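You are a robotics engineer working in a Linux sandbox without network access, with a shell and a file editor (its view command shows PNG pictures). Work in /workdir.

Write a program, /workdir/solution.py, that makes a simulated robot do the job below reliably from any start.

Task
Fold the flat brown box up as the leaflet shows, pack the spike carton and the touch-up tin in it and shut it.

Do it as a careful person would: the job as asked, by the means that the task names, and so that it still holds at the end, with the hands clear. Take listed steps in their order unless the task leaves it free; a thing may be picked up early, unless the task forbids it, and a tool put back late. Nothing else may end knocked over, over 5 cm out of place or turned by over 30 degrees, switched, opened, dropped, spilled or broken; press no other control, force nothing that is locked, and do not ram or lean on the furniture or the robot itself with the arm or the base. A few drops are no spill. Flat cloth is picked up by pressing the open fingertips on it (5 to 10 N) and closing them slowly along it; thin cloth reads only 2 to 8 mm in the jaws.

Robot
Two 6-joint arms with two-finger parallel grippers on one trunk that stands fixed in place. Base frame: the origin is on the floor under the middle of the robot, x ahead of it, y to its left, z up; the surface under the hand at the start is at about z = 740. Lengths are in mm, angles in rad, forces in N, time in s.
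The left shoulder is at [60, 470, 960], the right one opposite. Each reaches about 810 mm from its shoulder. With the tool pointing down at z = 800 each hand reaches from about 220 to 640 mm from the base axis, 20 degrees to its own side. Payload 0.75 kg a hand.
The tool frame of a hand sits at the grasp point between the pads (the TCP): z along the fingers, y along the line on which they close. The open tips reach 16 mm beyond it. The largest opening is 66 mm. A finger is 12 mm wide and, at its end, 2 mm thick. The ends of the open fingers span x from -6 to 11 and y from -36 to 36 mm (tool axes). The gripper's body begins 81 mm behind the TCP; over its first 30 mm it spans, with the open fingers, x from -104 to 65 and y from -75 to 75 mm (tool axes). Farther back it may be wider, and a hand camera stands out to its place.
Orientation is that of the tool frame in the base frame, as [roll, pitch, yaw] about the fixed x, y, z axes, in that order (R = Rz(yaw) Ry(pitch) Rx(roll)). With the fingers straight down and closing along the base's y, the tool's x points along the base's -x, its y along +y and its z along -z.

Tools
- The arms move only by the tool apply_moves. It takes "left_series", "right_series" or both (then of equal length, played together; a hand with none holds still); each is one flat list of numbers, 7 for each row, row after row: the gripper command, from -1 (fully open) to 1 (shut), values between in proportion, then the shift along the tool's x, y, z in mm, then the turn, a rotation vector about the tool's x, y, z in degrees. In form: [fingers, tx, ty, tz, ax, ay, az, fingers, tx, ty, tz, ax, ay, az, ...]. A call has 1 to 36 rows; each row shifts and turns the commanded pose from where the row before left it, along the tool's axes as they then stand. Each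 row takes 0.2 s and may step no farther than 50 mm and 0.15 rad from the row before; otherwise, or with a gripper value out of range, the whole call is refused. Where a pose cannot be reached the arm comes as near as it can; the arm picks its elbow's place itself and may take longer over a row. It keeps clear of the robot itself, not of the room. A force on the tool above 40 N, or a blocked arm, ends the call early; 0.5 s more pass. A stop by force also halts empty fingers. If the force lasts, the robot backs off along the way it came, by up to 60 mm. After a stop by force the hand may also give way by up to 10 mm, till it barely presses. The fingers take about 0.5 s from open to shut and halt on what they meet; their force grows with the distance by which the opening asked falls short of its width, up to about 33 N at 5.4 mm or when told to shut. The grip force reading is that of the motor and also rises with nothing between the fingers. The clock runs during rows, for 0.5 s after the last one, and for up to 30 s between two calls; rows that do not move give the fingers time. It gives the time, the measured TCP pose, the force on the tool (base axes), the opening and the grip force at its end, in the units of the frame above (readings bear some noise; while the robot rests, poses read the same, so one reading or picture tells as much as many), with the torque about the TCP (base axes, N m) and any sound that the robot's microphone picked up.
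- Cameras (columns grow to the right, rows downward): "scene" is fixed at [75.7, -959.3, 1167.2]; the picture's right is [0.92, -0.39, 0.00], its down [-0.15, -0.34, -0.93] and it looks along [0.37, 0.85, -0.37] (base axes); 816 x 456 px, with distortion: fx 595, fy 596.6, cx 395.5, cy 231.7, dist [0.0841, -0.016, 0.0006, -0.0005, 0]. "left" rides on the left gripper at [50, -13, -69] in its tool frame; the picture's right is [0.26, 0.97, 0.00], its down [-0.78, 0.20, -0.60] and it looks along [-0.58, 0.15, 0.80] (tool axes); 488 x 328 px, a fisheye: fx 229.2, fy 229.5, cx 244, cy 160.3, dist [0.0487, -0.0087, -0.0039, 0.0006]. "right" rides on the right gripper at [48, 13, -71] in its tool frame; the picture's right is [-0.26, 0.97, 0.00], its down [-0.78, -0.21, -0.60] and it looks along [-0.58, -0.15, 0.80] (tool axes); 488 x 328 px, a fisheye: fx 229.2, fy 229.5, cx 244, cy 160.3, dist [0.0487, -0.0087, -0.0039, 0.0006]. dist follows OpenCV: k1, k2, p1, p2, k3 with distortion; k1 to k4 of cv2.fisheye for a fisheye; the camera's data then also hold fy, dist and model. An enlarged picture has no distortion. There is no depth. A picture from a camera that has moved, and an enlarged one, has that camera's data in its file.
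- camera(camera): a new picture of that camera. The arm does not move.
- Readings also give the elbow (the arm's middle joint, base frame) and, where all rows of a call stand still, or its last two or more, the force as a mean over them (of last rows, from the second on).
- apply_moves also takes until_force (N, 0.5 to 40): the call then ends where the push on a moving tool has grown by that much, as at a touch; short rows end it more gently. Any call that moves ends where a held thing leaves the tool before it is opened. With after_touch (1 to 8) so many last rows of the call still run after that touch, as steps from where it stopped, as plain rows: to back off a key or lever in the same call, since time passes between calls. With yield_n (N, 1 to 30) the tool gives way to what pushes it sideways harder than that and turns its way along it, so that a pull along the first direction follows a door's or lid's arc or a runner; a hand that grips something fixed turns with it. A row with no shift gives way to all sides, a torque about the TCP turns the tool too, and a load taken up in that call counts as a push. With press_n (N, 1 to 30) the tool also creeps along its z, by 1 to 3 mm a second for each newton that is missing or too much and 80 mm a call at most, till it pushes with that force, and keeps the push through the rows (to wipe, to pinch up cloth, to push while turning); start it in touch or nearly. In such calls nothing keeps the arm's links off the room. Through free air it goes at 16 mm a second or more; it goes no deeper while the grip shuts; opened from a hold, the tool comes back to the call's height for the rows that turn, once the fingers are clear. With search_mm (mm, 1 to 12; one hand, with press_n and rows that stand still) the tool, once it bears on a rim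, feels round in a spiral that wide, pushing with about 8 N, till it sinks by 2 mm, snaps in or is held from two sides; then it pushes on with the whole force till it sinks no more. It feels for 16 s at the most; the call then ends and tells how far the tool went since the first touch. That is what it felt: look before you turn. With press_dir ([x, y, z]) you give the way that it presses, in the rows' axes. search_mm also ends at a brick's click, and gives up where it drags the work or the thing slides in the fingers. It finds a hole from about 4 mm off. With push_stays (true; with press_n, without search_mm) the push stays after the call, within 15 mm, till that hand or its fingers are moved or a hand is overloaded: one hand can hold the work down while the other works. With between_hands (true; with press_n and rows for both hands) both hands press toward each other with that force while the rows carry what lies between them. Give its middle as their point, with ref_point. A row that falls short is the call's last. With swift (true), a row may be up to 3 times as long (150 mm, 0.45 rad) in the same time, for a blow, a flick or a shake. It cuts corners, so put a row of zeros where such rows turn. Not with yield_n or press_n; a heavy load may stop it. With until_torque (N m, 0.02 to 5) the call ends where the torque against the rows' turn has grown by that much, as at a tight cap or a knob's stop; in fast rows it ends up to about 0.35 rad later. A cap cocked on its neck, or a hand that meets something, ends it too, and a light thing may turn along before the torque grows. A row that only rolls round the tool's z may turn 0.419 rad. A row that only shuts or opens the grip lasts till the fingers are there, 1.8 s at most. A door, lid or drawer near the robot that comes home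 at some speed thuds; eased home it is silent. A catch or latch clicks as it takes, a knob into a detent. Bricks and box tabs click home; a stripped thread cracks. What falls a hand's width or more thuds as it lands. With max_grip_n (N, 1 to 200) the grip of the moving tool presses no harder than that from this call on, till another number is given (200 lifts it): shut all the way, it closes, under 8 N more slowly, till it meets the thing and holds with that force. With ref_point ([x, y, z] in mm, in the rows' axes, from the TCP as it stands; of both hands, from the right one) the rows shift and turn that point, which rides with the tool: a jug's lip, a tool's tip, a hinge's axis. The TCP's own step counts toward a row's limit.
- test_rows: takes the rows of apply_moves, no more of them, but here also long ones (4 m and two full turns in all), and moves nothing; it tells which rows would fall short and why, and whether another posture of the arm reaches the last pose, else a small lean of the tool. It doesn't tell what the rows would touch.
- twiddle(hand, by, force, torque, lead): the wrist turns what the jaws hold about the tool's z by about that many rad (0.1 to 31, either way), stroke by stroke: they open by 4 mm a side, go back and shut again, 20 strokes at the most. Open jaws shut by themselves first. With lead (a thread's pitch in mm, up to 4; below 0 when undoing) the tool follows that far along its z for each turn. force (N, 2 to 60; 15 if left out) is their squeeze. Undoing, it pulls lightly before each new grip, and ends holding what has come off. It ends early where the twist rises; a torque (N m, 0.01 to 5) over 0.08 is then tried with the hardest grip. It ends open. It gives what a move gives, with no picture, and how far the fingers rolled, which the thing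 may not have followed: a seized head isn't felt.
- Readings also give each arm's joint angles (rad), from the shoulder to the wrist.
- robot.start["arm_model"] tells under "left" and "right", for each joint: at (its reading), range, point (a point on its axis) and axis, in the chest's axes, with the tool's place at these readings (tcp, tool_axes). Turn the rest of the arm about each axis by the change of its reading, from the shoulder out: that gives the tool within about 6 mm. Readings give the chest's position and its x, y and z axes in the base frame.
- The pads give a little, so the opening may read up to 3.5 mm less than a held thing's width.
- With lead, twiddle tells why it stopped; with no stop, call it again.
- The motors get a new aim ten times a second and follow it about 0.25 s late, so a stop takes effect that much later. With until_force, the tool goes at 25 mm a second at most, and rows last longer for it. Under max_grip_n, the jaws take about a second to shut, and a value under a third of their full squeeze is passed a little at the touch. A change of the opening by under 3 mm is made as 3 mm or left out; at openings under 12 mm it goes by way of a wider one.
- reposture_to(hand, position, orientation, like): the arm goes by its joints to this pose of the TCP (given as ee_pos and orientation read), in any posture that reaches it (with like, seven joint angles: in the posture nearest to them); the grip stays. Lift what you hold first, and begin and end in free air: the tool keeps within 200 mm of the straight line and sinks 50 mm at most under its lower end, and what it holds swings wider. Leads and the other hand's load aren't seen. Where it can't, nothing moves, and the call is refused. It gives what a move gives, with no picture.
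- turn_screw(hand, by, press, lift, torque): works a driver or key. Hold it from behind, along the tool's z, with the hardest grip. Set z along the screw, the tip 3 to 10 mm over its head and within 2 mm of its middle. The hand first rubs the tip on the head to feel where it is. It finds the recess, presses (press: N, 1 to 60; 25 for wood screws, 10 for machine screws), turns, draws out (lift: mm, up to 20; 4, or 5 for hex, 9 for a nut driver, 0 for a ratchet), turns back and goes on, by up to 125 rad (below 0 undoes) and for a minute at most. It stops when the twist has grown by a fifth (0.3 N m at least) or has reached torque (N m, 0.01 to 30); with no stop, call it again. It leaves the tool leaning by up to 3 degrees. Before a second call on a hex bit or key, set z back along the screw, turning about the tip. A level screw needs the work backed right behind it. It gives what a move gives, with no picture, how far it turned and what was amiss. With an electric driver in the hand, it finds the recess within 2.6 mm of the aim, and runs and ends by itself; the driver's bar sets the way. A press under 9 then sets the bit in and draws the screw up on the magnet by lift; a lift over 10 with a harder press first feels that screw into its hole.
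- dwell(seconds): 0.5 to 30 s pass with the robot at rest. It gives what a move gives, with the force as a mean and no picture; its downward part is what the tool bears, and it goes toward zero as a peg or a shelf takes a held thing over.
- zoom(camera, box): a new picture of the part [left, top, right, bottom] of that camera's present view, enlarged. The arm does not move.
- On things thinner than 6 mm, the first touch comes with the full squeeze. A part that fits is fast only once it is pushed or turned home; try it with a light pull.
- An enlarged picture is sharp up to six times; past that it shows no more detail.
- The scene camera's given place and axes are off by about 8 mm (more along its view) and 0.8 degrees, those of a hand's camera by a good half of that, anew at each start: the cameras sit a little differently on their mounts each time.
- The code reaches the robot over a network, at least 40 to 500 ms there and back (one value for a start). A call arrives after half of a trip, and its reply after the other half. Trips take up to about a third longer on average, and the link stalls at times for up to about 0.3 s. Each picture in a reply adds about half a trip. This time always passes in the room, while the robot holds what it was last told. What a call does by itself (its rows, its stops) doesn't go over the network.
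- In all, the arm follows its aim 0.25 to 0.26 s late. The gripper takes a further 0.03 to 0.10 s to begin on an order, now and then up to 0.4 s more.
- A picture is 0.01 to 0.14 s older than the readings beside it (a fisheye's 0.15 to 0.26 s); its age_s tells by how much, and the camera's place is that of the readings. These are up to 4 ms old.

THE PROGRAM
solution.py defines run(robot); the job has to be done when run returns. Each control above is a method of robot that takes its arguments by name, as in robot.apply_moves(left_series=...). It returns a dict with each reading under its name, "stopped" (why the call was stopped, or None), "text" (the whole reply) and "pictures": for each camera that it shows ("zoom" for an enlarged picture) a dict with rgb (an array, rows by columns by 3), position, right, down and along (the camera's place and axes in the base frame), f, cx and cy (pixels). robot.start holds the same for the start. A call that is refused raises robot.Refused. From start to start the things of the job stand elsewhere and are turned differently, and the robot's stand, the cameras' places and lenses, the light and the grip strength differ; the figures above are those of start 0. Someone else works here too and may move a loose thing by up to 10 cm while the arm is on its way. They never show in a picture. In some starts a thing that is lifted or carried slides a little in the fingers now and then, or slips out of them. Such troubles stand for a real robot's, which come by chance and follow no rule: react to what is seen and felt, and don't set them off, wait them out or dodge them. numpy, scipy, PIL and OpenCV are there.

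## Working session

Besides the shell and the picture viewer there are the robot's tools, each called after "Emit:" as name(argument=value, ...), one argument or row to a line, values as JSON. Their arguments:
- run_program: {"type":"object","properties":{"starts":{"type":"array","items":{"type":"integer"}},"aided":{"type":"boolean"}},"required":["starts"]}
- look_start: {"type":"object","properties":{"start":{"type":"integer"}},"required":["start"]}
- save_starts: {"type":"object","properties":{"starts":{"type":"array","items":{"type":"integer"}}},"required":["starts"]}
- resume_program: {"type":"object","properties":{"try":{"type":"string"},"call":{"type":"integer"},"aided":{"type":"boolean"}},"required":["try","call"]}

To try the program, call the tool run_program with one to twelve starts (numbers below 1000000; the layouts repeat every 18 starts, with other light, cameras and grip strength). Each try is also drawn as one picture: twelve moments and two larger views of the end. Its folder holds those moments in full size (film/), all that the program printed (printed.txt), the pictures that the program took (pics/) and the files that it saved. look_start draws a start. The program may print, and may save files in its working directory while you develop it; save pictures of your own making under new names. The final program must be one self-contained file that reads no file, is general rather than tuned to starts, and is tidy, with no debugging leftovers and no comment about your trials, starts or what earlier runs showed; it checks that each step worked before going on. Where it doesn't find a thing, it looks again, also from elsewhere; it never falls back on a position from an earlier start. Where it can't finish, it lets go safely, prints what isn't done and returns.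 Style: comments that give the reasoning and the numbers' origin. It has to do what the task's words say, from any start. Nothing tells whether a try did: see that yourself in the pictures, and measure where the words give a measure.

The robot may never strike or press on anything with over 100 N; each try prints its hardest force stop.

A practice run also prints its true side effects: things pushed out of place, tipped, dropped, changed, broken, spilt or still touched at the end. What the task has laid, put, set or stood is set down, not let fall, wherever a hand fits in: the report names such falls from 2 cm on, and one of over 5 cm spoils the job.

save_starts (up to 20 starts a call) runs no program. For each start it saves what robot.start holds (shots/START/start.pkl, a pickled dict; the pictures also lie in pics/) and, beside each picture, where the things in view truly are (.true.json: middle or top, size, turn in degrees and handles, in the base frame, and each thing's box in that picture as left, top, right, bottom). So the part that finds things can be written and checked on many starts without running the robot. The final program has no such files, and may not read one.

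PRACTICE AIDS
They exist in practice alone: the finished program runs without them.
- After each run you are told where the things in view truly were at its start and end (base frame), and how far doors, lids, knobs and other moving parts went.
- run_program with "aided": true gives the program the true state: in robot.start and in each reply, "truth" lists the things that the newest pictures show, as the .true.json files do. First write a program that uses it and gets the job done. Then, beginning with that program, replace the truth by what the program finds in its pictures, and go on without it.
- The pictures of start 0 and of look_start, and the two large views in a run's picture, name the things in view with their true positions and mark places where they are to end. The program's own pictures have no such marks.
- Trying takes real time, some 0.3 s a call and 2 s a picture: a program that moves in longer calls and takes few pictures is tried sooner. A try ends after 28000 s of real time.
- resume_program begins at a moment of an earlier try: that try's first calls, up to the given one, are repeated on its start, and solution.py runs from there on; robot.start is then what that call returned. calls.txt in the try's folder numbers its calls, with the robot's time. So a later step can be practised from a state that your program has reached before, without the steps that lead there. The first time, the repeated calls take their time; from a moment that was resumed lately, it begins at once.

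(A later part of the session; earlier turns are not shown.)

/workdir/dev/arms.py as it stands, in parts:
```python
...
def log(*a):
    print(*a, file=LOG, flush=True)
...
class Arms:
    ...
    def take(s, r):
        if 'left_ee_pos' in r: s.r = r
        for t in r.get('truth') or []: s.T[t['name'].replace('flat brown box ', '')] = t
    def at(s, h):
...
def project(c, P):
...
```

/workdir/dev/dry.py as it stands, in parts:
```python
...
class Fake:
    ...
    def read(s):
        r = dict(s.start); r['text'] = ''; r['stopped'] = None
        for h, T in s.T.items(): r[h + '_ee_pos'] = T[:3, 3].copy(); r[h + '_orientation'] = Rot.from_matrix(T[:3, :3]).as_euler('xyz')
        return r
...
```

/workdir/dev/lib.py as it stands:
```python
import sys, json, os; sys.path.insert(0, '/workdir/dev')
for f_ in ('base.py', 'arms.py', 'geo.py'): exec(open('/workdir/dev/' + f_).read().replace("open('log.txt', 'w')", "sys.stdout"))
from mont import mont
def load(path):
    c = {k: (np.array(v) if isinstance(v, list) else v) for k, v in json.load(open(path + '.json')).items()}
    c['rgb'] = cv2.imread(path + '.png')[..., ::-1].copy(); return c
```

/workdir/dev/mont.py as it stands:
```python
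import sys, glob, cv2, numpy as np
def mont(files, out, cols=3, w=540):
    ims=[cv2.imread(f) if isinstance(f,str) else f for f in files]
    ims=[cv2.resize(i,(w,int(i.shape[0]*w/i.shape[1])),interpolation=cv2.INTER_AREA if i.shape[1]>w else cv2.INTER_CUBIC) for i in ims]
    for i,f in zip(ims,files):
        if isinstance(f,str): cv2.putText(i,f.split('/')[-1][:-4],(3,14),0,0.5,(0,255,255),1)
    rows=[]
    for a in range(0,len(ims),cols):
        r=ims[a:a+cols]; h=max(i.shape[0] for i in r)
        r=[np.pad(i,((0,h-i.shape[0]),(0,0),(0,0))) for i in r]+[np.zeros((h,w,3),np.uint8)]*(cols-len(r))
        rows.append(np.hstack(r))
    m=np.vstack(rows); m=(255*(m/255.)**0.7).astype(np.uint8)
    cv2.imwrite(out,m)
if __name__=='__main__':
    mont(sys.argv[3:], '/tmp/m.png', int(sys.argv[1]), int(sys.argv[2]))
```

```bash
cd /workdir
cat > /tmp/top3.py <<'E'
exec(open('/workdir/dev/lib.py').read())
def top(c,z=740,s=2.5):
    X,Y=np.meshgrid(np.arange(850,100,-s),np.arange(480,-720,-s),indexing='ij')
    P=np.c_[X.ravel(),Y.ravel(),np.full(X.size,z)]
    uv=project(c,P).astype(np.float32); uv[(P-c['position'])@c['along']<30]=-9
    uv=uv.reshape(*X.shape,2)
    return cv2.remap(c['rgb'],uv[...,0],uv[...,1],cv2.INTER_LINEAR)
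rows=[]
for i in (2,12,17):
    st=pickle.load(open(f'/workdir/shots/{i}/start.pkl','rb'))
    rows.append(np.hstack([cv2.resize(st['pictures'][k]['rgb'],(480,300)) for k in ('scene','left','right')]))
    print(st['left_ee_pos'],st['right_ee_pos'],st['pictures']['scene']['position'])
cv2.imwrite('/tmp/m.png',np.vstack(rows)[...,::-1])
for i in range(18):
    st=pickle.load(open(f'/workdir/shots/{i}/start.pkl','rb'))
    print(i,st['left_ee_pos'],st['right_ee_pos'],np.array(st['pictures']['scene']['position']),st['chest position'] if 'chest position' in st else '', st['pictures']['scene']['f'])
print(st.keys())
E
python3 /tmp/top3.py
```

```text
[322.8, 143.0, 1000.1] [355.6, -218.7, 1027.3] [  179.  -1260.3  1087.7]
[414.6, 285.5, 974.2] [279.3, -70.1, 1071.0] [  37.  -802.9 1209.6]
[337.5, 103.3, 1027.1] [353.9, -221.5, 1032.2] [ -65.3 -915.6 1116.7]
0 [344.7, 74.8, 1037.2] [346.0, -233.6, 1034.0] [  75.7 -959.3 1167.2] [0.1, -0.2, 960.0] 595.0
1 [328.0, 713.7, 1028.2] [371.5, -189.2, 984.7] [ 137.1 -786.3 1134.7] [-0.0, -0.1, 960.0] 563.8
2 [322.8, 143.0, 1000.1] [355.6, -218.7, 1027.3] [  179.  -1260.3  1087.7] [-0.0, -0.1, 960.0] 604.8
3 [334.0, 297.7, 1033.0] [287.2, -23.3, 1034.7] [  72.4  748.6 1147.9] [0.0, -0.2, 960.1] 604.8
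4 [406.4, 247.0, 982.2] [284.8, -47.1, 1026.4] [ 318.  -749.8 1221.1] [0.0, -0.1, 960.0] 593.5
5 [412.2, 773.9, 969.2] [315.1, -159.8, 1072.1] [ 157.1 1200.3 1091.6] [-0.0, 0.1, 959.8] 604.8
6 [291.7, 749.2, 1035.1] [280.4, -68.4, 1073.8] [ 358.7 -773.5 1144.6] [-0.0, 0.0, 959.9] 604.8
7 [389.0, 148.3, 950.0] [335.7, -108.2, 1043.4] [ 454.   766.6 1075. ] [-0.0, -0.1, 959.8] 601.9
8 [351.4, 24.7, 1007.9] [372.0, -264.0, 1031.7] [ 178.7 -924.8 1213.7] [0.0, -0.0, 959.9] 604.8
9 [277.0, 82.9, 1079.7] [321.4, -144.2, 1038.6] [  61.5 1070.  1336.6] [0.1, -0.2, 960.0] 604.8
10 [335.4, 109.6, 991.8] [344.7, -235.1, 1058.2] [ 138.1 -882.8 1099.7] [0.0, 0.1, 960.0] 604.8
11 [330.0, 124.5, 1004.7] [306.5, -175.4, 1063.5] [ 278.8 -806.1 1241. ] [0.1, 0.0, 960.1] 500.5
12 [414.6, 285.5, 974.2] [279.3, -70.1, 1071.0] [  37.  -802.9 1209.6] [-0.1, 0.0, 960.0] 604.8
13 [341.0, 90.1, 1043.5] [448.7, -288.5, 1002.8] [  226.8 -1001.5  1265.3] [0.1, 0.0, 959.8] 509.9
14 [453.6, 283.7, 982.0] [339.0, -97.4, 1013.6] [ 443.  -841.7 1226.7] [-0.0, -0.0, 960.1] 505.1
15 [378.9, 175.1, 1004.2] [322.0, -144.3, 1063.2] [-182.8  505.5 1137.1] [0.0, 0.1, 959.9] 604.8
16 [350.7, 28.7, 978.7] [377.8, -279.2, 1050.6] [ 165.6  673.2 1170.1] [-0.1, 0.0, 960.0] 604.8
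17 [337.5, 103.3, 1027.1] [353.9, -221.5, 1032.2] [ -65.3 -915.6 1116.7] [-0.0, 0.2, 959.9] 604.8
dict_keys(['stopped', 'text', 't', 'left_ee_pos', 'left_orientation', 'left_ft_force', 'left_torque', 'left_gripper_width', 'left_grip_force', 'left_joint angles', 'left_elbow', 'right_ee_pos', 'right_orientation', 'right_ft_force', 'right_torque', 'right_gripper_width', 'right_grip_force', 'right_joint angles', 'right_elbow', 'chest position', 'chest axes', 'pictures', 'arm_model'])
```

View /tmp/m.png

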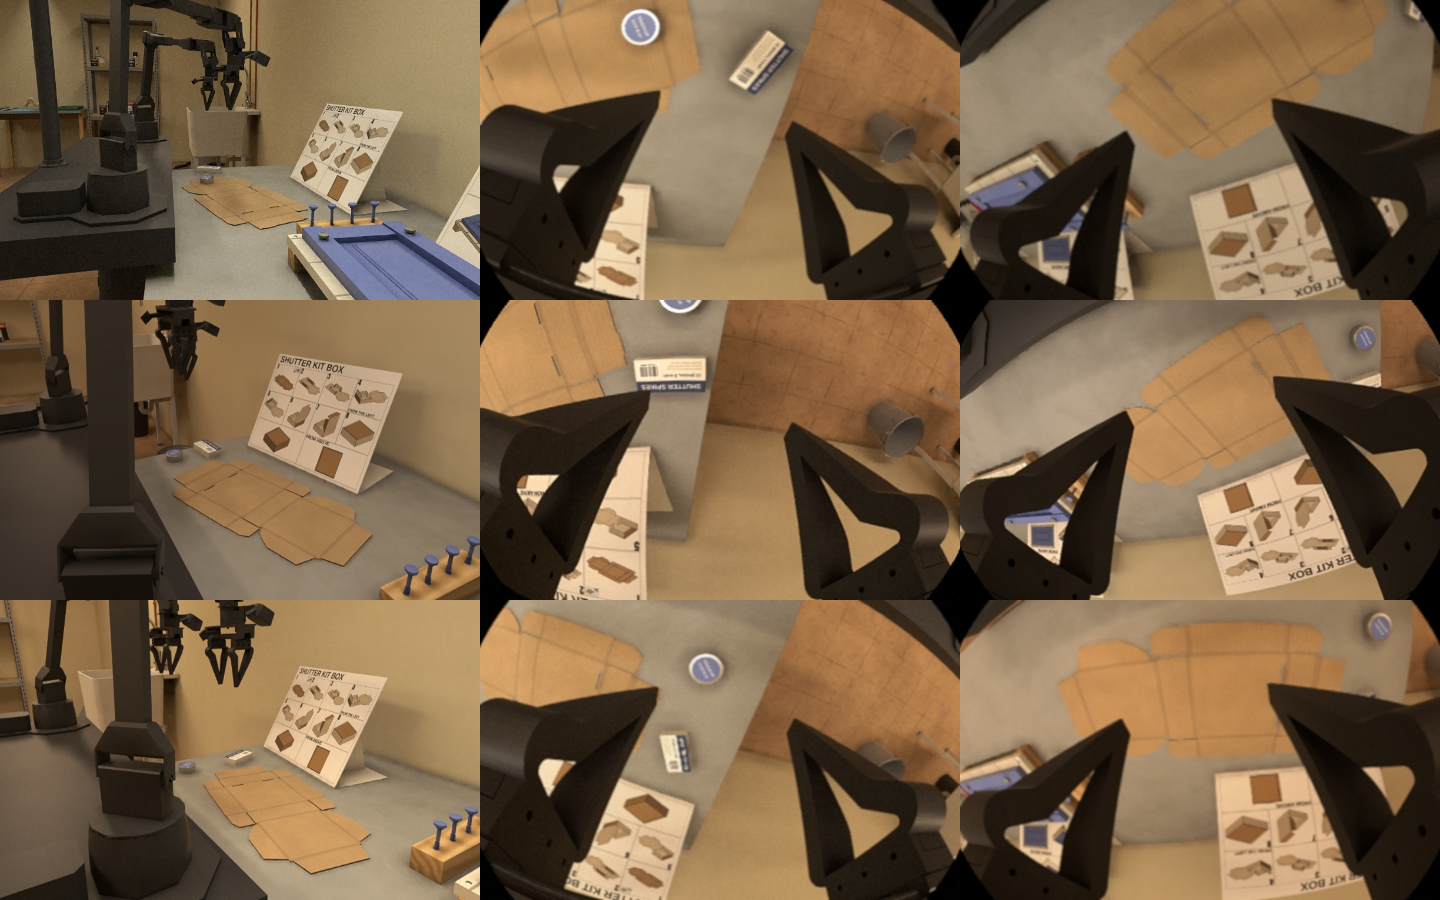

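Emit:
save_starts(
  starts=[18,19,20,21,22,23,24,25,26,27,28,29,30,31,32,33,34,35],
)

```text
shots/18: start.pkl, pics/000_scene.true.json, pics/000_right.true.json, pics/000_left.true.json
shots/19: start.pkl, pics/000_scene.true.json, pics/000_right.true.json, pics/000_left.true.json
shots/20: start.pkl, pics/000_scene.true.json, pics/000_right.true.json, pics/000_left.true.json
shots/21: start.pkl, pics/000_scene.true.json, pics/000_right.true.json, pics/000_left.true.json
shots/22: start.pkl, pics/000_scene.true.json, pics/000_right.true.json, pics/000_left.true.json
shots/23: start.pkl, pics/000_scene.true.json, pics/000_right.true.json, pics/000_left.true.json
shots/24: start.pkl, pics/000_scene.true.json, pics/000_right.true.json, pics/000_left.true.json
shots/25: start.pkl, pics/000_scene.true.json, pics/000_right.true.json, pics/000_left.true.json
shots/26: start.pkl, pics/000_scene.true.json, pics/000_right.true.json, pics/000_left.true.json
shots/27: start.pkl, pics/000_scene.true.json, pics/000_right.true.json, pics/000_left.true.json
shots/28: start.pkl, pics/000_scene.true.json, pics/000_right.true.json, pics/000_left.true.json
shots/29: start.pkl, pics/000_scene.true.json, pics/000_right.true.json, pics/000_left.true.json
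shots/30: start.pkl, pics/000_scene.true.json, pics/000_right.true.json, pics/000_left.true.json
shots/31: start.pkl, pics/000_scene.true.json, pics/000_right.true.json, pics/000_left.true.json
shots/32: start.pkl, pics/000_scene.true.json, pics/000_right.true.json, pics/000_left.true.json
shots/33: start.pkl, pics/000_scene.true.json, pics/000_right.true.json, pics/000_left.true.json
shots/34: start.pkl, pics/000_scene.true.json, pics/000_right.true.json, pics/000_left.true.json
shots/35: start.pkl, pics/000_scene.true.json, pics/000_right.true.json, pics/000_left.true.json
```

```bash
cd /workdir; cat > /tmp/v1.py <<'E'
exec(open('/workdir/dev/lib.py').read())
ims=[]
for i in range(18,36):
    st=pickle.load(open(f'/workdir/shots/{i}/start.pkl','rb'))
    im=st['pictures']['scene']['rgb'].copy(); cv2.putText(im,str(i),(5,45),0,1.5,(255,255,0),3)
    ims.append(cv2.resize(im,(400,224),interpolation=cv2.INTER_AREA))
    t=json.load(open(sorted(__import__('glob').glob(f'/workdir/shots/{i}/pics/*scene*.true.json'))[0]))['things']
    print(i,np.array(st['pictures']['scene']['position']),[(x['centre'][:2],x['yaw']) for x in t if x['name'] in('flat brown box','spike carton','touch-up tin')])
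ims+=[ims[0]*0]*2
cv2.imwrite('/tmp/m.png',np.vstack([np.hstack(ims[4*r:4*r+4]) for r in range(5)])[...,::-1])
E
python3 /tmp/v1.py
```

```text
18 [  146.4 -1319.1  1297.7] [([348.0, -198.0], -157.0), ([417.0, 92.0], 35.0), ([304.0, 113.0], -9.0)]
19 [   29.  -1202.1  1107.3] [([442.0, -162.0], -18.0), ([582.0, 164.0], -159.0), ([325.0, 137.0], 159.0)]
20 [  56.3 -800.5 1264.8] [([415.0, -198.0], 19.0), ([338.0, 221.0], -23.0), ([308.0, 45.0], 28.0)]
21 [ 410.6 -859.5 1041.7] [([442.0, 9.0], -164.0), ([620.0, 271.0], 24.0), ([347.0, 264.0], 120.0)]
22 [ 286.3 -766.1 1163.4] [([428.0, -48.0], 39.0), ([624.0, 221.0], 93.0), ([354.0, 295.0], -46.0)]
23 [  44.3 -769.6 1329.1] [([474.0, -116.0], -177.0), ([405.0, 150.0], -43.0), ([600.0, 105.0], -175.0)]
24 [  250.7 -1162.   1258.6] [([457.0, -54.0], 17.0), ([315.0, 187.0], -82.0), ([631.0, 266.0], 34.0)]
25 [ 375.7  733.  1201.8] [([457.0, -117.0], 137.0), ([465.0, 167.0], 102.0), ([336.0, 133.0], -59.0)]
26 [ 158.3 -903.3 1251.1] [([413.0, -267.0], 44.0), ([475.0, 124.0], 147.0), ([355.0, 104.0], -42.0)]
27 [ 109.8 -944.6 1205. ] [([413.0, -128.0], -146.0), ([411.0, 212.0], -16.0), ([294.0, 108.0], 169.0)]
28 [ 110.3  691.2 1138.2] [([515.0, -238.0], 2.0), ([329.0, 101.0], 56.0), ([479.0, 228.0], 146.0)]
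29 [  355.5 -1193.4  1201.2] [([312.0, -172.0], 7.0), ([496.0, 125.0], 173.0), ([405.0, 221.0], 28.0)]
30 [-335.1  361.8 1197.7] [([441.0, -44.0], -161.0), ([459.0, 231.0], -81.0), ([345.0, 231.0], 29.0)]
31 [  344.4 -1053.5  1189.6] [([497.0, -245.0], 162.0), ([501.0, 64.0], -11.0), ([382.0, 119.0], 70.0)]
32 [  -20.1 -1092.6  1299.8] [([418.0, -67.0], 175.0), ([605.0, 207.0], 147.0), ([421.0, 228.0], -140.0)]
33 [  62.2 -885.9 1065.8] [([475.0, -125.0], 137.0), ([363.0, 158.0], 54.0), ([296.0, -12.0], -54.0)]
34 [  52.4 -941.7 1053.5] [([546.0, -244.0], 30.0), ([340.0, 25.0], -114.0), ([454.0, 131.0], -137.0)]
35 [ -50.5  969.9 1255.6] [([482.0, -186.0], 169.0), ([564.0, 74.0], 19.0), ([375.0, 83.0], 42.0)]
```

View /tmp/m.png

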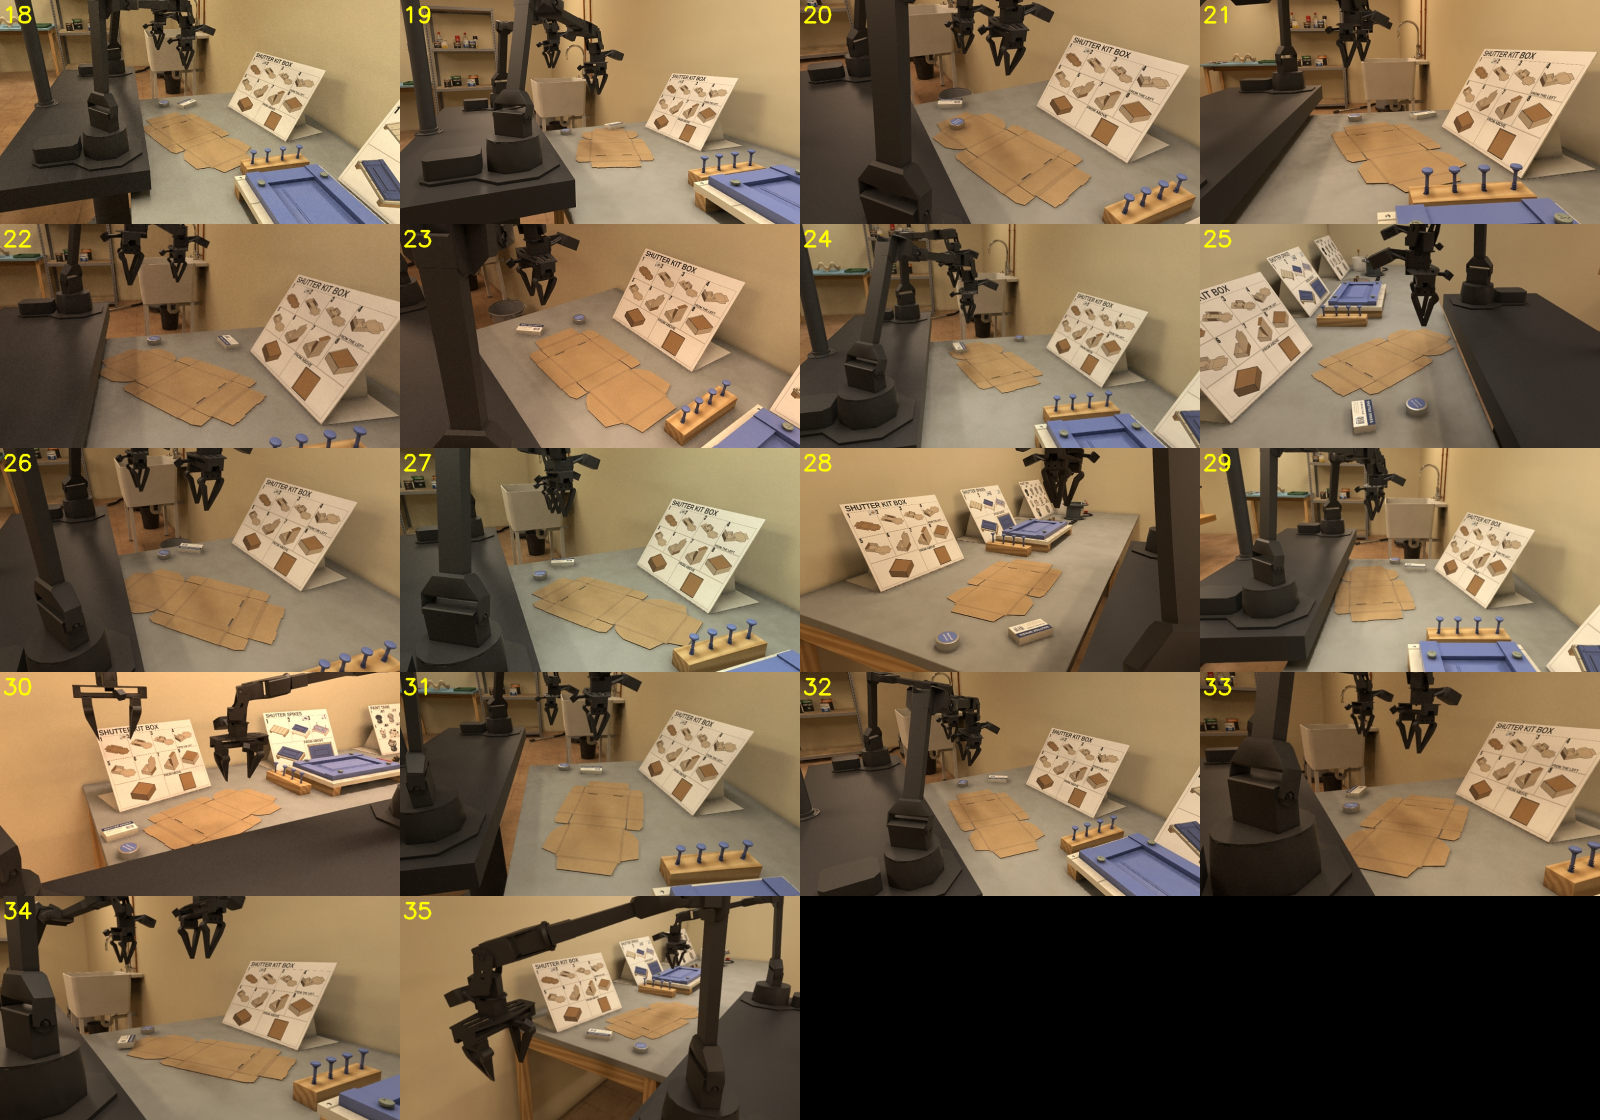

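```bash
cd /workdir; cat > /tmp/v2.py <<'E'
exec(open('/workdir/dev/lib.py').read())
rows=[]
for i in (2,27,30,22):
    st=pickle.load(open(f'/workdir/shots/{i}/start.pkl','rb'))
    r=[]
    for k in ('scene','right'):
        im=cv2.GaussianBlur(st['pictures'][k]['rgb'].astype(np.float32),(0,0),0.8)+2
        L=np.log(im)
        c=L[...,0]-L[...,2]
        r.append(cv2.resize(st['pictures'][k]['rgb'],(400,250)))
        r.append(cv2.resize(cv2.applyColorMap(np.clip((c+0.2)*170,0,255).astype(np.uint8),cv2.COLORMAP_TURBO)[...,::-1],(400,250)))
    rows.append(np.hstack(r))
cv2.imwrite('/tmp/m.png',np.vstack(rows)[...,::-1])
print({k:v for k,v in st['pictures']['right'].items() if k!='rgb'})
E
python3 /tmp/v2.py
```

```text
{'position': array([ 237.5,  -29.6, 1118.2]), 'right': array([ 0.3,  1. , -0. ]), 'down': array([ 0.8, -0.2,  0.6]), 'along': array([ 0.6, -0.2, -0.8]), 'f': 229.2, 'cx': 244.0, 'cy': 160.3, 'fy': 229.5, 'dist': array([ 0., -0., -0.,  0.]), 'model': 'fisheye', 'age_s': 0.166}
```

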